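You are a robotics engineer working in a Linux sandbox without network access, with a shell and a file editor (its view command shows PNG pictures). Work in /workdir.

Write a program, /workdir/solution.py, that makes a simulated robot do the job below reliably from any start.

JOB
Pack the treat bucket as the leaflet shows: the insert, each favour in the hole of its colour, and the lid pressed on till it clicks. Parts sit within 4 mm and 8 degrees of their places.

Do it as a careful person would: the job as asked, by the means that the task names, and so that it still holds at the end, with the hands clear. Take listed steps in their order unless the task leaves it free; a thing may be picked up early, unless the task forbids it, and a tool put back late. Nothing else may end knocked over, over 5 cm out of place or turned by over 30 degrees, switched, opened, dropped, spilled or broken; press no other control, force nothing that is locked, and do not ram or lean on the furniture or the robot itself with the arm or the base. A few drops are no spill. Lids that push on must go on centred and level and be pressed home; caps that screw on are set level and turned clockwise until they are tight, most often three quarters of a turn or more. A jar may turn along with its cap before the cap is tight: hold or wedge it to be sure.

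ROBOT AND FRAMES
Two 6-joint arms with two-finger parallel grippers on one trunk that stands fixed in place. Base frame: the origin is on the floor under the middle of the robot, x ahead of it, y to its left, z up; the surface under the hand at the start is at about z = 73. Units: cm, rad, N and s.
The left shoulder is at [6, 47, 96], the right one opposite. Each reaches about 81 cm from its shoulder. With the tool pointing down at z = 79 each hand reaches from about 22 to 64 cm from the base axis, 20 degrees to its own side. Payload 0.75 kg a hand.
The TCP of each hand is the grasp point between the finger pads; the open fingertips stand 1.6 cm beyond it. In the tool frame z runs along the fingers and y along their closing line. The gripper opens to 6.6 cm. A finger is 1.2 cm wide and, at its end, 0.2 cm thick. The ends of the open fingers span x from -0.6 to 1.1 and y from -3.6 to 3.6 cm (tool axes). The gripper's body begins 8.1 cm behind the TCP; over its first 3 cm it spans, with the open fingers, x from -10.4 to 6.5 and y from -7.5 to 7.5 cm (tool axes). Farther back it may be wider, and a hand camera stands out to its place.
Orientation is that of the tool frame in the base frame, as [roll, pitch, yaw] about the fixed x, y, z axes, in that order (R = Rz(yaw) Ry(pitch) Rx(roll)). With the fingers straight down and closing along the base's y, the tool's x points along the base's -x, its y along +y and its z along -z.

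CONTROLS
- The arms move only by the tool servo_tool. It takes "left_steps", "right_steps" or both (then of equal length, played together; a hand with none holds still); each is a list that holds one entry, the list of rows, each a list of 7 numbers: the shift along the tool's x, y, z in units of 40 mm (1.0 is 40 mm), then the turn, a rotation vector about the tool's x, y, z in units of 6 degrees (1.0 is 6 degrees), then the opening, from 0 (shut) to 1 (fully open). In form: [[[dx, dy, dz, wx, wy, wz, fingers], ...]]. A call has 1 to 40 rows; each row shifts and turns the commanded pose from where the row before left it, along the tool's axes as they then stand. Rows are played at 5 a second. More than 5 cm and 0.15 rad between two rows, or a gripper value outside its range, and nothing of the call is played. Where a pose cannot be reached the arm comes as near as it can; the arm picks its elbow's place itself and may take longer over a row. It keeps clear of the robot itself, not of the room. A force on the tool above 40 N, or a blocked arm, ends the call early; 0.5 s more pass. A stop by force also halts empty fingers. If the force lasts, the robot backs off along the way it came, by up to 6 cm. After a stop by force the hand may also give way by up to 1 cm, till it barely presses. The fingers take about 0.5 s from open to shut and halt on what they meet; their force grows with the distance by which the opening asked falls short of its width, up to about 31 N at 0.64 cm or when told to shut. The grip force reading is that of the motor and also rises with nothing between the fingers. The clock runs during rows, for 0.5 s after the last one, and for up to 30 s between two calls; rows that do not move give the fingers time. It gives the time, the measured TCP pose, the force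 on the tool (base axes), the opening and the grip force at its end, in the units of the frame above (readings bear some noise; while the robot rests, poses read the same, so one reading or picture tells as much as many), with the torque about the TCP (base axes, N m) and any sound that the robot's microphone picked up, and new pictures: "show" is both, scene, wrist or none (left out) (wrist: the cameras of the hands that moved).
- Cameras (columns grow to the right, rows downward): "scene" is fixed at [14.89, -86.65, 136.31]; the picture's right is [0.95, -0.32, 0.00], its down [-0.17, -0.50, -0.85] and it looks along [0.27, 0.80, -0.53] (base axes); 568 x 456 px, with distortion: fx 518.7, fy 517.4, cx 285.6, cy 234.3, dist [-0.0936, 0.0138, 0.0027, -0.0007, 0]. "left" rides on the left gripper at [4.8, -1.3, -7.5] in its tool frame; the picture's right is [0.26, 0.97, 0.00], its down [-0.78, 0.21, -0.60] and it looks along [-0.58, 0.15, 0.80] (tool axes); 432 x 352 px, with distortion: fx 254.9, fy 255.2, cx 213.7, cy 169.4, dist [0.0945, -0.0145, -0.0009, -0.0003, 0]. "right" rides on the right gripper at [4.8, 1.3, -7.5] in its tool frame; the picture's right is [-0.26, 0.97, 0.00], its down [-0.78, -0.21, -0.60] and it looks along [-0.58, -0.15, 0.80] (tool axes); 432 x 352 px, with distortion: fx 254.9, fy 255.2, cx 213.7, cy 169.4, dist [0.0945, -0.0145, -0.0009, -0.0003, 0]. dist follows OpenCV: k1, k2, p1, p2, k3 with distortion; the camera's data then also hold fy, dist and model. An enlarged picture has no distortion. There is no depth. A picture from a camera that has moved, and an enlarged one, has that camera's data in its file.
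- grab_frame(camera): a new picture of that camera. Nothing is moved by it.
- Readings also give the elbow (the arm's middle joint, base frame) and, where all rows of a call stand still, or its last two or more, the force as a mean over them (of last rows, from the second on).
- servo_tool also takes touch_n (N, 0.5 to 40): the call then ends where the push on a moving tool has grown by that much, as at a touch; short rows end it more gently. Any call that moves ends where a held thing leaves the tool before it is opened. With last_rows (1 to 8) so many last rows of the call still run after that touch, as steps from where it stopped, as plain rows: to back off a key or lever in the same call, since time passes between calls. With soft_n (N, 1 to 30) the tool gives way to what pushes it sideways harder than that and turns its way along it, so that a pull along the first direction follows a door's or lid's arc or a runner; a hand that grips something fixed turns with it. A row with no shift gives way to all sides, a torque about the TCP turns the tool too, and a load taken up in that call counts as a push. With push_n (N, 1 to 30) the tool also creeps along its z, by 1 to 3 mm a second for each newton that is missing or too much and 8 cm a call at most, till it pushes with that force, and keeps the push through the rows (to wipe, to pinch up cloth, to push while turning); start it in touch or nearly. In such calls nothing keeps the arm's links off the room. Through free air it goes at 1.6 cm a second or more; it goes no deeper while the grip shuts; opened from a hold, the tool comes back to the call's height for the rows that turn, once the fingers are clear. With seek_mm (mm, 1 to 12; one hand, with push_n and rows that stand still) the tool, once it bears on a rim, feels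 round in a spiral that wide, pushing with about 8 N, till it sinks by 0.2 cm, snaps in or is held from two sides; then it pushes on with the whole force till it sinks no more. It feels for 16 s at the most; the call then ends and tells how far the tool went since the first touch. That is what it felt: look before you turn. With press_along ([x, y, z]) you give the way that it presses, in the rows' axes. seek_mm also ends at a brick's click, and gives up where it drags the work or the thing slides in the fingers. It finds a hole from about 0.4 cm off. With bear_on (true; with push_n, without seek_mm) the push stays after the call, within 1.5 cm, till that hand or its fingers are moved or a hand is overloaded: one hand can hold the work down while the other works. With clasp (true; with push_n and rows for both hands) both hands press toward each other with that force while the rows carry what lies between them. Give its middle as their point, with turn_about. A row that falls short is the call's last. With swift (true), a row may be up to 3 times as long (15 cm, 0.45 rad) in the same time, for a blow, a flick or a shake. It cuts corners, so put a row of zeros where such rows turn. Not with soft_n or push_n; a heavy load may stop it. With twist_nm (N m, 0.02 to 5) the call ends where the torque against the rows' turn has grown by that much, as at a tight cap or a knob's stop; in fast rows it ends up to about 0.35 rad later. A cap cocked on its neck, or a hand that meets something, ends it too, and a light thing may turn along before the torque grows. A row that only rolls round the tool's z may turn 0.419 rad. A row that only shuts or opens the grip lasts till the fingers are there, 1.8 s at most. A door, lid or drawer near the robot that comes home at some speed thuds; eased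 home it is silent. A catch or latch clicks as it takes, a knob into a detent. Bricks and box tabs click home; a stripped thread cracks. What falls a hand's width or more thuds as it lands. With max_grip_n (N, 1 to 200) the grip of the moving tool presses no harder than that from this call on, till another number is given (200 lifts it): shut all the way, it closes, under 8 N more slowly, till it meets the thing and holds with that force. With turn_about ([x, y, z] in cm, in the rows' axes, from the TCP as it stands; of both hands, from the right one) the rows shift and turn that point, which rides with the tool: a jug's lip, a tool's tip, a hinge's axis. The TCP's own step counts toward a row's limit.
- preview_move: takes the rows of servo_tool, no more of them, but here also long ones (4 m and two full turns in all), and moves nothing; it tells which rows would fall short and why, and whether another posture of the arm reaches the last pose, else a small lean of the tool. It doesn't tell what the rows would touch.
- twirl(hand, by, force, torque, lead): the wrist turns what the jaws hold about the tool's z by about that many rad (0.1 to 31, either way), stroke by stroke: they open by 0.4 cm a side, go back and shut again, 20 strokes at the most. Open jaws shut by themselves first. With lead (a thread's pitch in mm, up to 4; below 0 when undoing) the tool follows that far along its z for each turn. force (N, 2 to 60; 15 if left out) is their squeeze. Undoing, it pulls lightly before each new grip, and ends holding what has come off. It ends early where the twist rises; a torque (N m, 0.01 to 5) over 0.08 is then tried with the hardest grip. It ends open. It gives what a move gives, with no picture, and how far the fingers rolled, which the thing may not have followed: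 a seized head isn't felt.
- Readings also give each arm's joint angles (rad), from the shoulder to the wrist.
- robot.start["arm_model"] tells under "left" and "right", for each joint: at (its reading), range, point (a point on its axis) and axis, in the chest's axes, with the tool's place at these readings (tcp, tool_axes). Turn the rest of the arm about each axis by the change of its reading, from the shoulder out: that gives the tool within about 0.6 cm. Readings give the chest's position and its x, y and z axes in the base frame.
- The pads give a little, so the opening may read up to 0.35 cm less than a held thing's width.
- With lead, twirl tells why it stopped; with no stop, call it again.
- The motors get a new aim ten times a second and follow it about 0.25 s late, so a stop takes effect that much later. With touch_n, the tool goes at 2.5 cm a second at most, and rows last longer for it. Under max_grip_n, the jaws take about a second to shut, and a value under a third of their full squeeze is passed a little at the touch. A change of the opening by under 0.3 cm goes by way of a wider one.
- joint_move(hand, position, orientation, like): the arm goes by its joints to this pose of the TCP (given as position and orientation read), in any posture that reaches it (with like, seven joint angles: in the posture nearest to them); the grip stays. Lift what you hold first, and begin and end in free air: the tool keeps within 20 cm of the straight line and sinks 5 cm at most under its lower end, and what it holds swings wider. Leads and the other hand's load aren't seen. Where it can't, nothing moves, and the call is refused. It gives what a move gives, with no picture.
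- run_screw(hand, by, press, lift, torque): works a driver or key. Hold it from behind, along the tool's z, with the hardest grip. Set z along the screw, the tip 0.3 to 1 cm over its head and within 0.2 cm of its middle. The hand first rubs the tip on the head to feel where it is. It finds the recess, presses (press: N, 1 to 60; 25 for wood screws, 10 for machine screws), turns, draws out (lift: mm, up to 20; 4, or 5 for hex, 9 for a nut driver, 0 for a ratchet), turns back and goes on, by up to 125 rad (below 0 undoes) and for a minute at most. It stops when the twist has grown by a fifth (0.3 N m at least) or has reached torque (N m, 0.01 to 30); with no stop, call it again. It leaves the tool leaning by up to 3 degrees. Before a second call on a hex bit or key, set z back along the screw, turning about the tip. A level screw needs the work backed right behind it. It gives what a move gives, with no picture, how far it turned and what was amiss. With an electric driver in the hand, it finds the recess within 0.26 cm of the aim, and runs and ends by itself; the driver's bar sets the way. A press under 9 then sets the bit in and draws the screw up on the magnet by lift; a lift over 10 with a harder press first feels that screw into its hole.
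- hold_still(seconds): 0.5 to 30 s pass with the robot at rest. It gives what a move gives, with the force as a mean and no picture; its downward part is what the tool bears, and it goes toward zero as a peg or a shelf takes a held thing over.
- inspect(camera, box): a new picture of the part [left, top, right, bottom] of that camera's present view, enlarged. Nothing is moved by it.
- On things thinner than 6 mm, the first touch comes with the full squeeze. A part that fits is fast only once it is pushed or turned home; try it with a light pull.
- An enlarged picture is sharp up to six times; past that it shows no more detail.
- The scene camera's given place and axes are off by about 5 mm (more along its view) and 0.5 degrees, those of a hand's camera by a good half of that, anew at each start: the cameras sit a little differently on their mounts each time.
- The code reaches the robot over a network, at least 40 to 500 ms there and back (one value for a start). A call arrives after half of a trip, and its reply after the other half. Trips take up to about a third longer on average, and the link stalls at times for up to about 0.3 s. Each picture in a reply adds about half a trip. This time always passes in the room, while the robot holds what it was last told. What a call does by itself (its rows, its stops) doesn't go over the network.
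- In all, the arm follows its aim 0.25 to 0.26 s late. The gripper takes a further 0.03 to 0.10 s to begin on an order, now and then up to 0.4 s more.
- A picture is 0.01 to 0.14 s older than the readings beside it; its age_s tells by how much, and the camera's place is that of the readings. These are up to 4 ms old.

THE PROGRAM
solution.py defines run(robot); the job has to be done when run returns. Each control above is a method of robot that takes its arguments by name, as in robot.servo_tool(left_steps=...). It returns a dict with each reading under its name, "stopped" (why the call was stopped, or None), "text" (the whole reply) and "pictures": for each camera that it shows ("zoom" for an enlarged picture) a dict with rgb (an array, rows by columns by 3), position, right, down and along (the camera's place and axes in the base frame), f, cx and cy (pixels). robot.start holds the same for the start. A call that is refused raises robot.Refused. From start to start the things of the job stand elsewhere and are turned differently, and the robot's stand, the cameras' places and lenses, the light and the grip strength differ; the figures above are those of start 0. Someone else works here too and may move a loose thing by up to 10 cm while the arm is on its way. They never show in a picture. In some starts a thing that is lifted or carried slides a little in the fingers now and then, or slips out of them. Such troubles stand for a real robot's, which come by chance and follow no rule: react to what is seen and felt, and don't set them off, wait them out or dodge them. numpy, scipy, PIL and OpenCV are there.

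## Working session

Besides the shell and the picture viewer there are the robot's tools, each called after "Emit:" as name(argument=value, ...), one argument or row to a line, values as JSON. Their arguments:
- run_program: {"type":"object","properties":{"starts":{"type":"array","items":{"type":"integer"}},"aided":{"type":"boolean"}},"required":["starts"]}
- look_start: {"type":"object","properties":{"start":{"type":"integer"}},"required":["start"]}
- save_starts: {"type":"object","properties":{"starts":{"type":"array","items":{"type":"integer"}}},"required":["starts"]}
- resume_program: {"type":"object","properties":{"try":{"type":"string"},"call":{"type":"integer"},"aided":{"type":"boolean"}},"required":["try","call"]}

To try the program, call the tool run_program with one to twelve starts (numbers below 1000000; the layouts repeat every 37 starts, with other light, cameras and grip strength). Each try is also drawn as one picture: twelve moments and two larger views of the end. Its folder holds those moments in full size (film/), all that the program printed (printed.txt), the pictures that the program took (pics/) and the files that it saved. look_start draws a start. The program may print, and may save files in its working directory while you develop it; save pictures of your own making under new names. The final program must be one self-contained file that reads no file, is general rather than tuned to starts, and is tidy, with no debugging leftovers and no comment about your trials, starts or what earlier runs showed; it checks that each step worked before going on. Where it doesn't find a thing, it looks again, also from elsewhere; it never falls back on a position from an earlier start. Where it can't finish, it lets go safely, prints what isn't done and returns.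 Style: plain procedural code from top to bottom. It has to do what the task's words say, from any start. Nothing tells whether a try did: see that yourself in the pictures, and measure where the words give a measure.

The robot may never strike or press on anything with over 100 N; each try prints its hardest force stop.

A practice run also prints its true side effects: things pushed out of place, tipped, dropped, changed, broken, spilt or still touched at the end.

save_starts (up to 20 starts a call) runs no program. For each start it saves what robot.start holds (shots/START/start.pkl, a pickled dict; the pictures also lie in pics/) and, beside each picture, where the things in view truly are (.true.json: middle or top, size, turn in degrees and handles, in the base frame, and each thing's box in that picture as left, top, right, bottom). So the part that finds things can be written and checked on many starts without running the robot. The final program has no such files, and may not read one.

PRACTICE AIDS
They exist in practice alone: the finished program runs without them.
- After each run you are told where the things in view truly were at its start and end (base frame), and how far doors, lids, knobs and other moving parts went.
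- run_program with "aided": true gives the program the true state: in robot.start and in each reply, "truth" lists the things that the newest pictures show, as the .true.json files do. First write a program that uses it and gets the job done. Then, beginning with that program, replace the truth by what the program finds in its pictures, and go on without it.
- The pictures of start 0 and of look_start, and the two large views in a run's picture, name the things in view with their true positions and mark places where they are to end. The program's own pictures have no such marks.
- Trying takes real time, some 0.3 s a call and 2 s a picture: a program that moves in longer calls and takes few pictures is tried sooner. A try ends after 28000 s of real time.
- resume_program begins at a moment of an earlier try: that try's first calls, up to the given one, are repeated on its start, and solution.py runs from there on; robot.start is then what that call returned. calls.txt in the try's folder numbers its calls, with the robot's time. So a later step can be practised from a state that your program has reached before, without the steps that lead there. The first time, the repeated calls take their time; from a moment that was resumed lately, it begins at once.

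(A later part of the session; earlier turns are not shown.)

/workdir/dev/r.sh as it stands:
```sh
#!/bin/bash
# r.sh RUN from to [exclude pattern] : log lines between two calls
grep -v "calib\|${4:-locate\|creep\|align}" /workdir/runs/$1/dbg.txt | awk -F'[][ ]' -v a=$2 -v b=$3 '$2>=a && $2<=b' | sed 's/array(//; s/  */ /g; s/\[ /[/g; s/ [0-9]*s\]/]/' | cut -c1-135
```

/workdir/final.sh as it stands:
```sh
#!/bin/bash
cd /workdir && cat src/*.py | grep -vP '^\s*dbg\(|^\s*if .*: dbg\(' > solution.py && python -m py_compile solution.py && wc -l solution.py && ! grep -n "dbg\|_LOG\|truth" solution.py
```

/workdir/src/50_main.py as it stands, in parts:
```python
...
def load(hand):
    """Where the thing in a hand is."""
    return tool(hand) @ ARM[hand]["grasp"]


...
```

View /workdir/out/a.png

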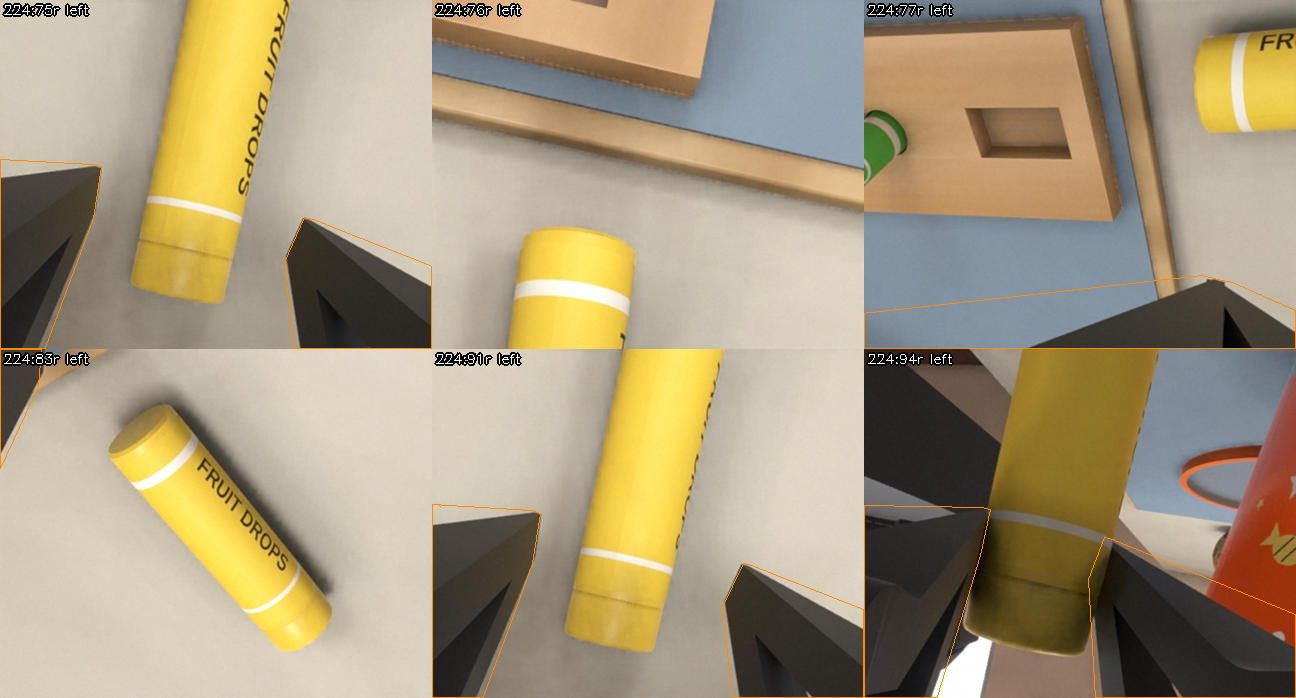

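Emit:
run_program(
  starts=[236,1017,5234,12881,40404,77013,123457,250251,399999,612345,808081,999983],
  aided=false,
)

```text
start 236: the program ran to its end; ended at 1152 s after 655 calls; force stops 0; side effects: none; picture: runs/025_start236/film.png
truly, at the start (base frame, cm): treat bucket middle [42.8, -22.7, 81.1], turned 88.0 degrees; card insert middle [37.1, -1.9, 79.9], turned 67.0 degrees; bubble tube middle [54.5, -4.2, 79.8], turned -90.0 degrees; sweet tube middle [60.7, 21.0, 79.3], turned -24.0 degrees; crayon box middle [49.8, 31.4, 74.8], turned 0.0 degrees; jelly bean box middle [54.5, 1.6, 79.5], turned -90.0 degrees; glow stick middle [54.5, 13.2, 80.0], turned -90.0 degrees; bucket lid middle [45.0, -45.7, 75.8], turned 94.0 degrees; favour holder middle [54.5, 7.6, 74.5], turned -90.0 degrees; bucket kit board middle [52.0, -19.5, 73.4], turned -90.0 degrees
truly, at the end (base frame, cm): treat bucket middle [43.0, -22.7, 81.1], turned 88.0 degrees; card insert middle [42.9, -22.6, 80.8], turned 44.0 degrees; bubble tube middle [47.5, -23.4, 80.7], turned 35.0 degrees; sweet tube middle [45.2, -18.5, 80.4], turned 128.0 degrees; crayon box middle [39.8, -19.3, 80.2], turned -136.0 degrees; jelly bean box middle [38.7, -24.7, 80.4], turned -154.0 degrees; glow stick middle [43.5, -27.2, 80.9], turned -81.0 degrees; bucket lid middle [43.0, -22.7, 89.4], turned 124.0 degrees; winding peg middle [51.5, 52.8, 76.1], turned -90.0 degrees; winding peg middle [51.5, 57.2, 76.1], turned -90.0 degrees; winding peg middle [56.0, 52.8, 76.1], turned -90.0 degrees; winding peg middle [56.0, 57.2, 76.1], turned -90.0 degrees; spool spindle middle [60.5, 52.8, 79.0], turned -90.0 degrees; crank handle middle [60.5, 57.2, 77.3],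 turned -90.0 degrees

start 1017: the program ran to its end; ended at 975 s after 660 calls; force stops 0; side effects: none; picture: runs/025_start1017/film.png
truly, at the start (base frame, cm): treat bucket middle [39.5, -13.8, 81.1], turned -90.0 degrees; card insert middle [35.1, 7.7, 79.9], turned -65.0 degrees; bubble tube middle [50.1, 1.4, 79.8], turned -90.0 degrees; sweet tube middle [59.8, 10.3, 79.3], turned -95.0 degrees; crayon box middle [56.6, 21.4, 79.1], turned -135.0 degrees; jelly bean box middle [50.1, 7.2, 79.5], turned -90.0 degrees; glow stick middle [50.2, 18.8, 80.0], turned -90.0 degrees; bucket lid middle [36.1, -40.3, 75.8], turned -5.0 degrees; bucket kit board middle [47.5, -13.9, 73.4], turned -90.0 degrees; favour holder middle [50.2, 13.2, 74.5], turned -90.0 degrees; leaflet middle [65.9, -14.0, 87.2], turned -90.0 degrees
truly, at the end (base frame, cm): treat bucket middle [39.7, -13.8, 81.1], turned -89.0 degrees; card insert middle [39.7, -13.8, 80.8], turned 77.0 degrees; bubble tube middle [44.0, -12.0, 80.7], turned 21.0 degrees; sweet tube middle [39.3, -9.1, 80.4], turned 74.0 degrees; crayon box middle [35.3, -12.7, 80.2], turned 76.0 degrees; jelly bean box middle [37.3, -17.8, 80.4], turned -121.0 degrees; glow stick middle [42.6, -17.4, 80.9], turned -49.0 degrees; bucket lid middle [39.7, -13.8, 89.4], turned 25.0 degrees; ball of twine middle [36.5, -65.0, 76.6], turned -105.0 degrees; winding peg middle [46.5, 57.8, 76.1], turned -90.0 degrees; winding peg middle [46.5, 62.2, 76.1], turned -90.0 degrees; winding peg middle [51.0, 57.8, 76.1], turned -90.0 degrees; cauldron shade middle [47.5, -62.5, 74.6], turned -90.0 degrees; winding peg middle [51.0, 62.2, 76.1], turned -90.0 degrees; spool spindle middle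 [55.5, 57.8, 79.0], turned -90.0 degrees; crank handle middle [55.5, 62.2, 77.3], turned -90.0 degrees

start 5234: the program ran to its end; ended at 934 s after 585 calls; force stops 0; side effects: none; picture: runs/025_start5234/film.png
truly, at the start (base frame, cm): treat bucket middle [37.9, -4.4, 81.1], turned 159.0 degrees; card insert middle [36.4, 19.6, 79.9], turned -7.0 degrees; bubble tube middle [53.5, 12.1, 79.8], turned -90.0 degrees; sweet tube middle [48.4, 34.6, 79.3], turned 79.0 degrees; crayon box middle [42.1, 37.4, 79.1], turned -12.0 degrees; jelly bean box middle [53.6, 17.9, 79.5], turned -90.0 degrees; glow stick middle [53.6, 29.5, 80.0], turned -90.0 degrees; bucket lid middle [36.3, -26.9, 75.8], turned -90.0 degrees; bucket kit board middle [51.0, -3.2, 73.4], turned -90.0 degrees; favour holder middle [53.6, 24.0, 74.5], turned -90.0 degrees; leaflet middle [69.4, -3.2, 87.2], turned -90.0 degrees
truly, at the end (base frame, cm): treat bucket middle [38.4, -4.2, 81.1], turned 162.0 degrees; card insert middle [38.3, -4.2, 80.8], turned 123.0 degrees; bubble tube middle [40.0, 0.1, 80.7], turned -167.0 degrees; sweet tube middle [34.8, -1.3, 80.4], turned 62.0 degrees; crayon box middle [34.5, -6.8, 80.2], turned -57.0 degrees; jelly bean box middle [39.5, -8.7, 80.4], turned -75.0 degrees; glow stick middle [43.0, -4.4, 80.9], turned -126.0 degrees; bucket lid middle [38.4, -4.2, 89.4], turned -17.0 degrees; ball of twine middle [36.0, -56.3, 76.6], turned -78.0 degrees; cauldron shade middle [52.5, -52.5, 74.6], turned -90.0 degrees; pumpkin shade middle [51.5, -59.8, 74.9], turned -70.0 degrees

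start 12881: the program ran to its end; ended at 970 s after 601 calls; force stops 0; side effects: none; picture: runs/025_start12881/film.png
truly, at the start (base frame, cm): treat bucket middle [39.0, -14.5, 81.1], turned -90.0 degrees; card insert middle [34.5, 7.0, 79.9], turned -65.0 degrees; bubble tube middle [49.5, 0.8, 79.8], turned -90.0 degrees; sweet tube middle [58.7, 21.6, 79.3], turned -80.0 degrees; crayon box middle [31.4, 19.8, 79.1], turned -12.0 degrees; jelly bean box middle [49.5, 6.6, 79.5], turned -90.0 degrees; glow stick middle [49.5, 18.2, 80.0], turned -90.0 degrees; bucket lid middle [34.4, -36.1, 75.8], turned 16.0 degrees; favour holder middle [49.5, 12.6, 74.5], turned -90.0 degrees; bucket kit board middle [47.0, -14.5, 73.4], turned -90.0 degrees; leaflet middle [65.4, -14.5, 87.2], turned -90.0 degrees
truly, at the end (base frame, cm): treat bucket middle [39.2, -14.3, 81.1], turned -90.0 degrees; card insert middle [39.2, -14.2, 80.8], turned -74.0 degrees; bubble tube middle [36.3, -17.8, 80.7], turned -116.0 degrees; sweet tube middle [41.8, -18.0, 80.4], turned -50.0 degrees; crayon box middle [43.7, -13.0, 80.2], turned 106.0 degrees; jelly bean box middle [39.3, -9.6, 80.4], turned 88.0 degrees; glow stick middle [34.9, -12.7, 80.9], turned 145.0 degrees; bucket lid middle [39.2, -14.3, 89.4], turned 50.0 degrees; winding peg middle [46.5, 57.8, 76.1], turned -90.0 degrees; winding peg middle [46.5, 62.2, 76.1], turned -90.0 degrees; winding peg middle [51.0, 57.8, 76.1], turned -90.0 degrees; winding peg middle [51.0, 62.2, 76.1], turned -90.0 degrees; spool spindle middle [55.5, 57.8, 79.0], turned -90.0 degrees; crank handle middle [55.5, 62.2, 77.3], turned -90.0 degrees

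start 40404: the program ran to its end; ended at 1007 s after 618 calls; force stops 0; side effects: none; picture: runs/025_start40404/film.png
truly, at the start (base frame, cm): treat bucket middle [38.1, -13.7, 81.1], turned -103.0 degrees; card insert middle [38.7, 13.1, 79.9], turned 176.0 degrees; bubble tube middle [51.7, 2.7, 79.8], turned -91.0 degrees; sweet tube middle [43.9, 27.4, 79.3], turned -140.0 degrees; crayon box middle [59.3, 13.8, 79.1], turned -108.0 degrees; jelly bean box middle [51.8, 8.5, 79.5], turned -91.0 degrees; glow stick middle [52.0, 20.1, 80.0], turned -91.0 degrees; bucket lid middle [43.1, -36.6, 75.8], turned 103.0 degrees; bucket kit board middle [49.0, -12.5, 73.4], turned -91.0 degrees; leaflet middle [67.3, -12.8, 87.2], turned -91.0 degrees; favour holder middle [51.9, 14.6, 74.5], turned -91.0 degrees
truly, at the end (base frame, cm): treat bucket middle [38.2, -13.6, 81.1], turned -103.0 degrees; card insert middle [38.2, -13.5, 80.8], turned 150.0 degrees; bubble tube middle [37.7, -8.9, 80.7], turned 128.0 degrees; sweet tube middle [33.7, -12.6, 80.4], turned 115.0 degrees; crayon box middle [35.9, -17.5, 80.2], turned 150.0 degrees; jelly bean box middle [41.4, -16.9, 80.4], turned -138.0 degrees; glow stick middle [42.5, -11.6, 80.9], turned 12.0 degrees; bucket lid middle [38.2, -13.6, 89.4], turned 127.0 degrees; winding peg middle [46.5, 57.8, 76.1], turned -90.0 degrees; winding peg middle [46.5, 62.2, 76.1], turned -90.0 degrees; winding peg middle [51.0, 57.8, 76.1], turned -90.0 degrees; winding peg middle [51.0, 62.2, 76.1], turned -90.0 degrees; spool spindle middle [55.5, 57.8, 79.0], turned -90.0 degrees; crank handle middle [55.5, 62.2, 77.3], turned -90.0 degrees

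start 77013: the program ran to its end; ended at 1020 s after 588 calls; force stops 0; side effects: none; picture: runs/025_start77013/film.png
truly, at the start (base frame, cm): treat bucket middle [37.3, -17.6, 81.1], turned -83.0 degrees; card insert middle [36.5, 4.3, 79.9], turned 4.0 degrees; bubble tube middle [49.5, 0.8, 79.8], turned -90.0 degrees; sweet tube middle [36.6, 22.7, 79.3], turned -127.0 degrees; crayon box middle [57.5, 24.5, 79.1], turned 145.0 degrees; jelly bean box middle [49.5, 6.6, 79.5], turned -90.0 degrees; glow stick middle [49.5, 18.2, 80.0], turned -90.0 degrees; bucket lid middle [36.6, -40.0, 75.8], turned 170.0 degrees; favour holder middle [49.5, 12.6, 74.5], turned -90.0 degrees; bucket kit board middle [47.0, -14.5, 73.4], turned -90.0 degrees; leaflet middle [65.4, -14.5, 87.2], turned -90.0 degrees
truly, at the end (base frame, cm): treat bucket middle [37.4, -17.5, 81.1], turned -82.0 degrees; card insert middle [37.4, -17.5, 80.8], turned -15.0 degrees; bubble tube middle [39.0, -21.8, 80.7], turned -41.0 degrees; sweet tube middle [41.9, -17.1, 80.4], turned 168.0 degrees; crayon box middle [38.5, -13.0, 80.2], turned -15.0 degrees; jelly bean box middle [33.4, -15.0, 80.4], turned 147.0 degrees; glow stick middle [33.7, -20.3, 80.9], turned -140.0 degrees; bucket lid middle [37.4, -17.5, 89.4], turned -162.0 degrees; winding peg middle [46.5, 57.8, 76.1], turned -90.0 degrees; winding peg middle [51.0, 57.8, 76.1], turned -90.0 degrees; cauldron shade middle [47.5, -62.5, 74.6], turned -90.0 degrees; winding peg middle [51.0, 62.2, 76.1], turned -90.0 degrees; spool spindle middle [55.5, 57.8, 79.0], turned -90.0 degrees; crank handle middle [55.5, 62.2, 77.3], turned -90.0 degrees

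start 123457: the program ran to its end; ended at 921 s after 613 calls; force stops 0; side effects: none; picture: runs/025_start123457/film.png
truly, at the start (base frame, cm): treat bucket middle [46.0, -24.1, 81.1], turned -126.0 degrees; card insert middle [39.5, 2.0, 79.9], turned -65.0 degrees; bubble tube middle [54.5, -4.2, 79.8], turned -90.0 degrees; sweet tube middle [37.2, 15.0, 79.3], turned -165.0 degrees; crayon box middle [42.5, 19.9, 79.1], turned -55.0 degrees; jelly bean box middle [54.5, 1.6, 79.5], turned -90.0 degrees; glow stick middle [54.5, 13.2, 80.0], turned -90.0 degrees; bucket lid middle [41.1, -49.1, 75.8], turned 80.0 degrees; favour holder middle [54.5, 7.6, 74.5], turned -90.0 degrees; bucket kit board middle [52.0, -19.5, 73.4], turned -90.0 degrees
truly, at the end (base frame, cm): treat bucket middle [46.4, -23.9, 81.1], turned -126.0 degrees; card insert middle [46.5, -23.9, 80.8], turned -86.0 degrees; bubble tube middle [43.0, -26.9, 80.7], turned -126.0 degrees; sweet tube middle [48.2, -28.2, 80.4], turned -127.0 degrees; crayon box middle [51.0, -23.7, 80.2], turned 94.0 degrees; jelly bean box middle [47.6, -19.4, 80.4], turned 166.0 degrees; glow stick middle [42.5, -21.4, 80.9], turned 160.0 degrees; bucket lid middle [46.4, -23.9, 89.4], turned 110.0 degrees; winding peg middle [51.5, 52.8, 76.1], turned -90.0 degrees; winding peg middle [51.5, 57.2, 76.1], turned -90.0 degrees; winding peg middle [56.0, 52.8, 76.1], turned -90.0 degrees; ball of twine middle [37.2, -72.4, 76.6], turned -92.0 degrees; winding peg middle [56.0, 57.2, 76.1], turned -90.0 degrees; spool spindle middle [60.5, 52.8, 79.0], turned -90.0 degrees

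start 250251: the program ran to its end; ended at 909 s after 639 calls; force stops 0; side effects: none; picture: runs/025_start250251/film.png
truly, at the start (base frame, cm): treat bucket middle [41.9, -12.2, 81.1], turned -89.0 degrees; card insert middle [32.8, 14.1, 79.9], turned -94.0 degrees; bubble tube middle [52.1, 3.3, 79.8], turned -89.0 degrees; sweet tube middle [43.7, 2.6, 79.3], turned -73.0 degrees; crayon box middle [45.3, 28.3, 79.1], turned 37.0 degrees; jelly bean box middle [51.9, 9.1, 79.5], turned -89.0 degrees; glow stick middle [51.7, 20.7, 80.0], turned -89.0 degrees; bucket lid middle [35.7, -42.0, 75.8], turned 179.0 degrees; bucket kit board middle [49.9, -12.0, 73.4], turned -89.0 degrees; favour holder middle [51.8, 15.2, 74.5], turned -89.0 degrees; leaflet middle [68.2, -11.6, 87.2], turned -89.0 degrees
truly, at the end (base frame, cm): treat bucket middle [42.2, -11.5, 81.1], turned -85.0 degrees; card insert middle [42.2, -11.4, 80.8], turned 166.0 degrees; bubble tube middle [40.4, -7.0, 80.7], turned 130.0 degrees; sweet tube middle [37.6, -11.8, 80.4], turned 22.0 degrees; crayon box middle [41.1, -15.8, 80.2], turned -13.0 degrees; jelly bean box middle [46.2, -13.7, 80.4], turned -32.0 degrees; glow stick middle [45.7, -8.5, 80.9], turned -138.0 degrees; bucket lid middle [42.2, -11.5, 89.4], turned 163.0 degrees; ball of twine middle [29.4, -63.7, 76.6], turned -67.0 degrees; winding peg middle [46.5, 57.8, 76.1], turned -90.0 degrees; winding peg middle [46.5, 62.2, 76.1], turned -90.0 degrees; winding peg middle [51.0, 57.8, 76.1], turned -90.0 degrees; cauldron shade middle [47.5, -62.5, 74.6], turned -90.0 degrees; winding peg middle [51.0, 62.2, 76.1], turned -90.0 degrees; spool spindle middle [55.5, 57.8, 79.0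], turned -90.0 degrees; crank handle middle [55.5, 62.2, 77.3], turned -90.0 degrees

start 399999: the program ran to its end; ended at 1038 s after 687 calls; force stops 0; side effects: none; picture: runs/025_start399999/film.png
truly, at the start (base frame, cm): treat bucket middle [44.7, -9.1, 81.1], turned -113.0 degrees; card insert middle [38.4, 18.2, 79.9], turned -65.0 degrees; bubble tube middle [53.4, 11.9, 79.8], turned -90.0 degrees; sweet tube middle [39.7, 31.7, 79.3], turned -117.0 degrees; crayon box middle [59.3, 26.4, 79.1], turned 48.0 degrees; jelly bean box middle [53.4, 17.7, 79.5], turned -90.0 degrees; glow stick middle [53.5, 29.3, 80.0], turned -90.0 degrees; bucket lid middle [38.2, -31.9, 75.8], turned 176.0 degrees; bucket kit board middle [50.8, -3.4, 73.4], turned -90.0 degrees; favour holder middle [53.4, 23.8, 74.5], turned -90.0 degrees; leaflet middle [69.1, -3.5, 87.2], turned -90.0 degrees
truly, at the end (base frame, cm): treat bucket middle [44.9, -8.9, 81.1], turned -113.0 degrees; card insert middle [45.0, -8.9, 80.8], turned 104.0 degrees; bubble tube middle [47.9, -5.3, 80.7], turned -116.0 degrees; sweet tube middle [42.6, -4.9, 80.4], turned 95.0 degrees; crayon box middle [40.5, -10.1, 80.2], turned -76.0 degrees; jelly bean box middle [44.6, -13.5, 80.4], turned 86.0 degrees; glow stick middle [49.3, -10.5, 80.9], turned -36.0 degrees; bucket lid middle [44.9, -8.9, 89.4], turned -169.0 degrees; ball of twine middle [33.1, -57.3, 76.6], turned -74.0 degrees; cauldron shade middle [47.5, -52.5, 74.6], turned -90.0 degrees; pumpkin shade middle [46.5, -59.8, 74.9], turned -70.0 degrees; ghost shade middle [55.0, -52.7, 75.2], turned -60.0 degrees; winding peg middle [46.5, 67.8, 76.1], turned -90.0 degrees; cauldron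 shade middle [54.0, -59.9, 74.6], turned -90.0 degrees; winding peg middle [51.0, 67.8, 76.1], turned -90.0 degrees

start 612345: the program ran to its end; ended at 865 s after 618 calls; force stops 0; side effects: none; picture: runs/025_start612345/film.png
truly, at the start (base frame, cm): treat bucket middle [34.9, -15.4, 81.1], turned -5.0 degrees; card insert middle [33.1, 2.8, 79.9], turned 0.0 degrees; bubble tube middle [49.5, 0.8, 79.8], turned -90.0 degrees; sweet tube middle [42.5, 21.7, 79.3], turned 54.0 degrees; crayon box middle [54.9, 19.5, 79.1], turned -58.0 degrees; jelly bean box middle [49.5, 6.6, 79.5], turned -90.0 degrees; glow stick middle [49.5, 18.2, 80.0], turned -90.0 degrees; bucket lid middle [40.8, -40.2, 75.8], turned 89.0 degrees; bucket kit board middle [47.0, -14.5, 73.4], turned -90.0 degrees; leaflet middle [65.4, -14.5, 87.2], turned -90.0 degrees; favour holder middle [49.5, 12.6, 74.5], turned -90.0 degrees
truly, at the end (base frame, cm): treat bucket middle [35.0, -15.3, 81.1], turned -5.0 degrees; card insert middle [35.0, -15.2, 80.8], turned -18.0 degrees; bubble tube middle [36.5, -19.6, 80.7], turned -40.0 degrees; sweet tube middle [39.7, -15.2, 80.4], turned 174.0 degrees; crayon box middle [36.5, -10.9, 80.2], turned 161.0 degrees; jelly bean box middle [31.3, -12.5, 80.4], turned 144.0 degrees; glow stick middle [31.3, -17.9, 80.9], turned -142.0 degrees; bucket lid middle [35.0, -15.3, 89.4], turned 122.0 degrees; ball of twine middle [29.8, -64.9, 76.6], turned -97.0 degrees; winding peg middle [46.5, 57.8, 76.1], turned -90.0 degrees; winding peg middle [46.5, 62.2, 76.1], turned -90.0 degrees; winding peg middle [51.0, 57.8, 76.1], turned -90.0 degrees; cauldron shade middle [47.5, -62.5, 74.6], turned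 -90.0 degrees; winding peg middle [51.0, 62.2, 76.1], turned -90.0 degrees; spool spindle middle [55.5, 57.8, 79.0], turned -90.0 degrees; crank handle middle [55.5, 62.2, 77.3], turned -90.0 degrees

start 808081: the program ran to its end; ended at 1171 s after 791 calls; force stops 0; side effects: none; picture: runs/025_start808081/film.png
truly, at the start (base frame, cm): treat bucket middle [39.1, -12.0, 81.1], turned -86.0 degrees; card insert middle [36.6, 11.8, 79.9], turned -1.0 degrees; bubble tube middle [51.0, 3.0, 79.8], turned -87.0 degrees; sweet tube middle [58.0, 22.6, 79.3], turned 11.0 degrees; crayon box middle [58.4, 28.6, 79.1], turned -8.0 degrees; jelly bean box middle [50.7, 8.8, 79.5], turned -87.0 degrees; glow stick middle [50.1, 20.4, 80.0], turned -87.0 degrees; bucket lid middle [42.1, -36.3, 75.8], turned -87.0 degrees; bucket kit board middle [49.3, -12.4, 73.4], turned -87.0 degrees; favour holder middle [50.4, 14.8, 74.5], turned -87.0 degrees; leaflet middle [67.7, -11.5, 87.2], turned -87.0 degrees
truly, at the end (base frame, cm): treat bucket middle [39.2, -11.9, 81.1], turned -86.0 degrees; card insert middle [39.3, -11.9, 80.8], turned -15.0 degrees; bubble tube middle [40.9, -16.2, 80.7], turned -52.0 degrees; sweet tube middle [43.9, -11.6, 80.4], turned 105.0 degrees; crayon box middle [40.5, -7.5, 80.2], turned 165.0 degrees; jelly bean box middle [35.3, -9.3, 80.4], turned 147.0 degrees; glow stick middle [35.7, -14.7, 80.9], turned -152.0 degrees; bucket lid middle [39.2, -11.9, 89.4], turned -57.0 degrees; ball of twine middle [32.8, -63.2, 76.6], turned -102.0 degrees; winding peg middle [46.5, 57.8, 76.1], turned -90.0 degrees; winding peg middle [46.5, 62.2, 76.1], turned -90.0 degrees; winding peg middle [51.0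, 57.8, 76.1], turned -90.0 degrees; winding peg middle [51.0, 62.2, 76.1], turned -90.0 degrees; cauldron shade middle [47.5, -62.5, 74.6], turned -90.0 degrees; spool spindle middle [55.5, 57.8, 79.0], turned -90.0 degrees; crank handle middle [55.5, 62.2, 77.3], turned -90.0 degrees

start 999983: the program ran to its end; ended at 926 s after 563 calls; force stops 0; side effects: none; picture: runs/025_start999983/film.png
truly, at the start (base frame, cm): treat bucket middle [41.1, -24.5, 81.1], turned 3.0 degrees; card insert middle [27.5, 11.9, 79.9], turned 67.0 degrees; bubble tube middle [44.6, -7.0, 79.8], turned -88.0 degrees; sweet tube middle [52.5, 7.8, 79.3], turned -165.0 degrees; crayon box middle [52.4, 14.2, 79.1], turned -69.0 degrees; jelly bean box middle [44.4, -1.2, 79.5], turned -88.0 degrees; glow stick middle [44.1, 10.4, 80.0], turned -88.0 degrees; bucket lid middle [29.9, -47.2, 75.8], turned -74.0 degrees; bucket kit board middle [42.6, -22.4, 73.4], turned -88.0 degrees; leaflet middle [60.9, -21.8, 87.2], turned -88.0 degrees; favour holder middle [44.3, 4.9, 74.5], turned -88.0 degrees
truly, at the end (base frame, cm): treat bucket middle [40.9, -24.5, 81.1], turned 3.0 degrees; card insert middle [41.0, -24.6, 80.8], turned 30.0 degrees; bubble tube middle [45.2, -26.5, 80.7], turned 23.0 degrees; sweet tube middle [44.0, -21.2, 80.4], turned 138.0 degrees; crayon box middle [38.8, -20.6, 80.2], turned -150.0 degrees; jelly bean box middle [36.4, -25.5, 80.4], turned 12.0 degrees; glow stick middle [40.5, -29.1, 80.9], turned -79.0 degrees; bucket lid middle [40.9, -24.5, 89.4], turned -44.0 degrees; winding peg middle [41.5, 47.8, 76.1], turned -90.0 degrees; winding peg middle [41.5, 52.2, 76.1], turned -90.0 degrees; ball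 of twine middle [28.4, -73.6, 76.6], turned -70.0 degrees; bucket kit board middle [42.6, -22.4, 73.4], turned -88.0 degrees
```

```bash
cd /workdir; cat runs/025_*/printed.txt; for d in runs/025_start*; do echo "== $(basename $d) chooses $(grep -c CHOOSE $d/dbg.txt) blocked $(grep -c BLOCKED $d/dbg.txt) snap $(grep -c 'SOUND.*snap' $d/dbg.txt)"; grep "FAILED\|MOVED\|DROPPED\|failed\|STOPPED\|REACH\|NO ROUTE\|Error\|thud\|seek" $d/dbg.txt | sed 's/array(//; s/  */ /g; s/\[ /[/g' | cut -c1-110 | head -4; done; ./final.sh; cmp solution.py old/final_023.py && echo same as the file of batch 023
```

```text
== 025_start1017 chooses 12 blocked 2 snap 1
[655 966s] STOPPED stopped in row 8 (right hand): it sank and bears again, or is held from two sides; the comm
[655 966s] press {'push_n': 26, 'seek_mm': 6} [0.14 0.23 0.2 ] [-0.22 -1. -0.08] snap
== 025_start123457 chooses 13 blocked 1 snap 1
[85 211s] MOVED insert [-5.17 0.24 0.12] [34, 35]
[149 313s] STOPPED stopped in row 7 (left hand): the held thing left the tool; the commanded pose is now the m
[149 313s] SOUND heard thud
[149 313s] PUT FAILED 0.00
== 025_start12881 chooses 12 blocked 0 snap 1
[172 351s] PUT FAILED 3.49
== 025_start236 chooses 12 blocked 0 snap 1
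== 025_start250251 chooses 14 blocked 0 snap 1
== 025_start399999 chooses 13 blocked 2 snap 1
== 025_start40404 chooses 13 blocked 0 snap 1
== 025_start5234 chooses 12 blocked 1 snap 1
== 025_start612345 chooses 12 blocked 1 snap 1
== 025_start77013 chooses 12 blocked 0 snap 1
== 025_start808081 chooses 13 blocked 5 snap 1
[24 47s] NO ROUTE left [48.52 22.65 103.81]
[303 535s] PUT FAILED 2.75
[578 909s] PUT FAILED 2.11
[681 1019s] PUT FAILED 2.11
== 025_start999983 chooses 10 blocked 1 snap 1
1604 solution.py
same as the file of batch 023
```

```bash
cd /workdir; dev/r.sh 025_start123457 130 200 | cut -c1-120; dev/r.sh 025_start1017 640 660 locate | cut -c1-110; python - <<'E'
import pickle,numpy as np
L=pickle.load(open('/workdir/runs/025_start123457/log.pkl','rb'))
for i in range(145,150):
    n,k,r=L['calls'][i]
    print(i+1,n,len(k.get('left_steps',[[]])[0]),r.get('left_position'),r.get('left_grip_width'),r.get('left_gripper_force'),r.get('left_wrist_force'),r.get('heard'))
print(np.round(np.array(L['calls'][148][1]['left_steps'][0][:9])[:,:6]*[4,4,4,6,6,6],1))
E
```

```text
[131] sight right insert [44] [-0.09 -0.09 0.04] [-0.36 0.71 3.09] [0.96]
[131] at its place insert [0.24 0.13 0.05] [0.01 0.08 2.79]
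[131] CHOOSE crayon box left False ([33.1 , -2.04, 73.9 ]), 0)
[135] sight left crayon box [45] [-0.09 -0.04 0.04] [0. -0.1 -0.03] [1.01]
[140] sight left crayon box [48] [0.15 0.09 0.05] [-0.6 -0.51 1.85] [0.89]
[144] gripped crayon box 1.60 [-0.01 0. 0.05 0. -0. 0. ]
[149] STOPPED stopped in row 7 (left hand): the held thing left the tool; the commanded pose is now the measured one
[149] SOUND heard thud
[149] PUT FAILED 0.00
[149] DROPPED crayon box 0.00 [33.12 -2.12 77.31]
[150] sight left crayon box [51] [-0.07 -0.49 -0. ] [0.21 0.09 -2.55] [1.01]
[150] at its place crayon box [-16.84 22.49 -1.18] [0.16 0.06 24.66]
[150] CHOOSE crayon box right True ([50.96, -24.19, 75.05]), -10)
[154] sight right crayon box [52] [0.09 -0.07 0.11] [-0.22 -0.21 2.5 ] [1.01]
[159] sight right crayon box [55] [0.15 0.06 -0. ] [-0.31 -0.27 0.18] [0.89]
[162] gripped crayon box 3.50 [-0.01 -0.05 0.53 0.01 0.01 -0. ]
[171] aim insert [60] [0.02 0.04 0.1 ] [0.03 -0.14 0.02] 0.96
[171] load crayon box [58, 59] [0.2 -0.01 -0.44] [-0.46 1.43 0.01] 0.92
[173] load crayon box [61] [0. 0.04 0.02] [-0.04 -0.09 -0.01] 0.88
[173] aim insert [61] [0.06 -0.02 0.01] [0.02 -0.15 -0.29] 0.84
[178] aim insert [62, 63] [-0.06 -0.06 -0.1 ] [-0.17 0.08 0.05] 0.89
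[187] BLOCKED 0 [0.25 -0.04 -0.01] 64
[195] aim insert [69] [0.04 0.01 0.08] [0.06 -0.15 0.25] 1.00
[195] load crayon box [67, 68] [-0. -0.01 0.01] [0.04 -0.06 -0.04] 0.95
[197] load crayon box [70] [-0.01 0.05 0.01] [-0.17 -0.15 -0.2 ] 0.86
[197] aim insert [70] [-0.02 -0.01 -0.06] [-0.03 0.2 -0.2 ] 0.79
[643] aim bucket [171] [-0.06 -0.21 -0.1 ] [-1.3 1.46 -0. ] 0.96
[643] load lid [171] [-0.17 -0.07 0.19] [0.62 0.32 -0.01] 0.89
[645] load lid [172] [0. -0. 0.] [0.05 0.01 -0. ] 0.92
[648] align [-0.05 -0.01 0.97] [-0.17 0.26 -0.06]
[649] creep [-0.01 0.03 0.9 ] [-0.15 0.14 -0.06] 0.92 [2.1 1.9 2.4]
[650] creep [0.01 0.05 0.74] [-0.17 0.25 -0.06] 0.85 [-0.8 0.1 3.2]
[651] creep [0.01 0.06 0.71] [-0.15 0.14 -0.06] 0.73 [1.3 1.2 3.4]
[652] creep [0.01 0.12 0.51] [-0.22 -0.05 0.05] 0.85 [1.5 2.3 7.8]
[653] creep [0.01 0.14 0.5 ] [-0.19 -0.16 0.05] 0.71 [3.4 3.7 10.4]
[654] press {'push_n': 20} [0.11 0.19 0.45] [0.06 -1.16 0.04] None
[655] STOPPED stopped in row 8 (right hand): it sank and bears again, or is held from two sides; the commanded
[655] SOUND heard snap
[655] press {'push_n': 26, 'seek_mm': 6} [0.14 0.23 0.2 ] [-0.22 -1. -0.08] snap
146 servo_tool 15 [32.97, -1.34, 99.36] 1.6 23.3 [-8.4, 15.8, -5.6] None
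147 inspect 0 None None None None None
148 inspect 0 None None None None None
149 servo_tool 7 [33.33, -1.75, 86.0] 0.0 26.3 [-3.9, 5.2, -1.0] thud
150 inspect 0 None None None None None
[[-0.1 -0.1  2.2 -0.   1.2  0.2]
 [-0.2 -0.1  2.7 -0.   0.6  0.2]
 [-0.1  0.3  3.4 -0.1  0.8 -0. ]
 [ 0.1 -0.1  2.5  0.1  0.6  0.1]
 [ 0.1 -0.1  1.5  0.   0.4  0.1]
 [ 0.1 -0.   0.8  0.   0.2  0. ]
 [ 0.1 -0.   0.8  0.   0.2  0. ]]
```

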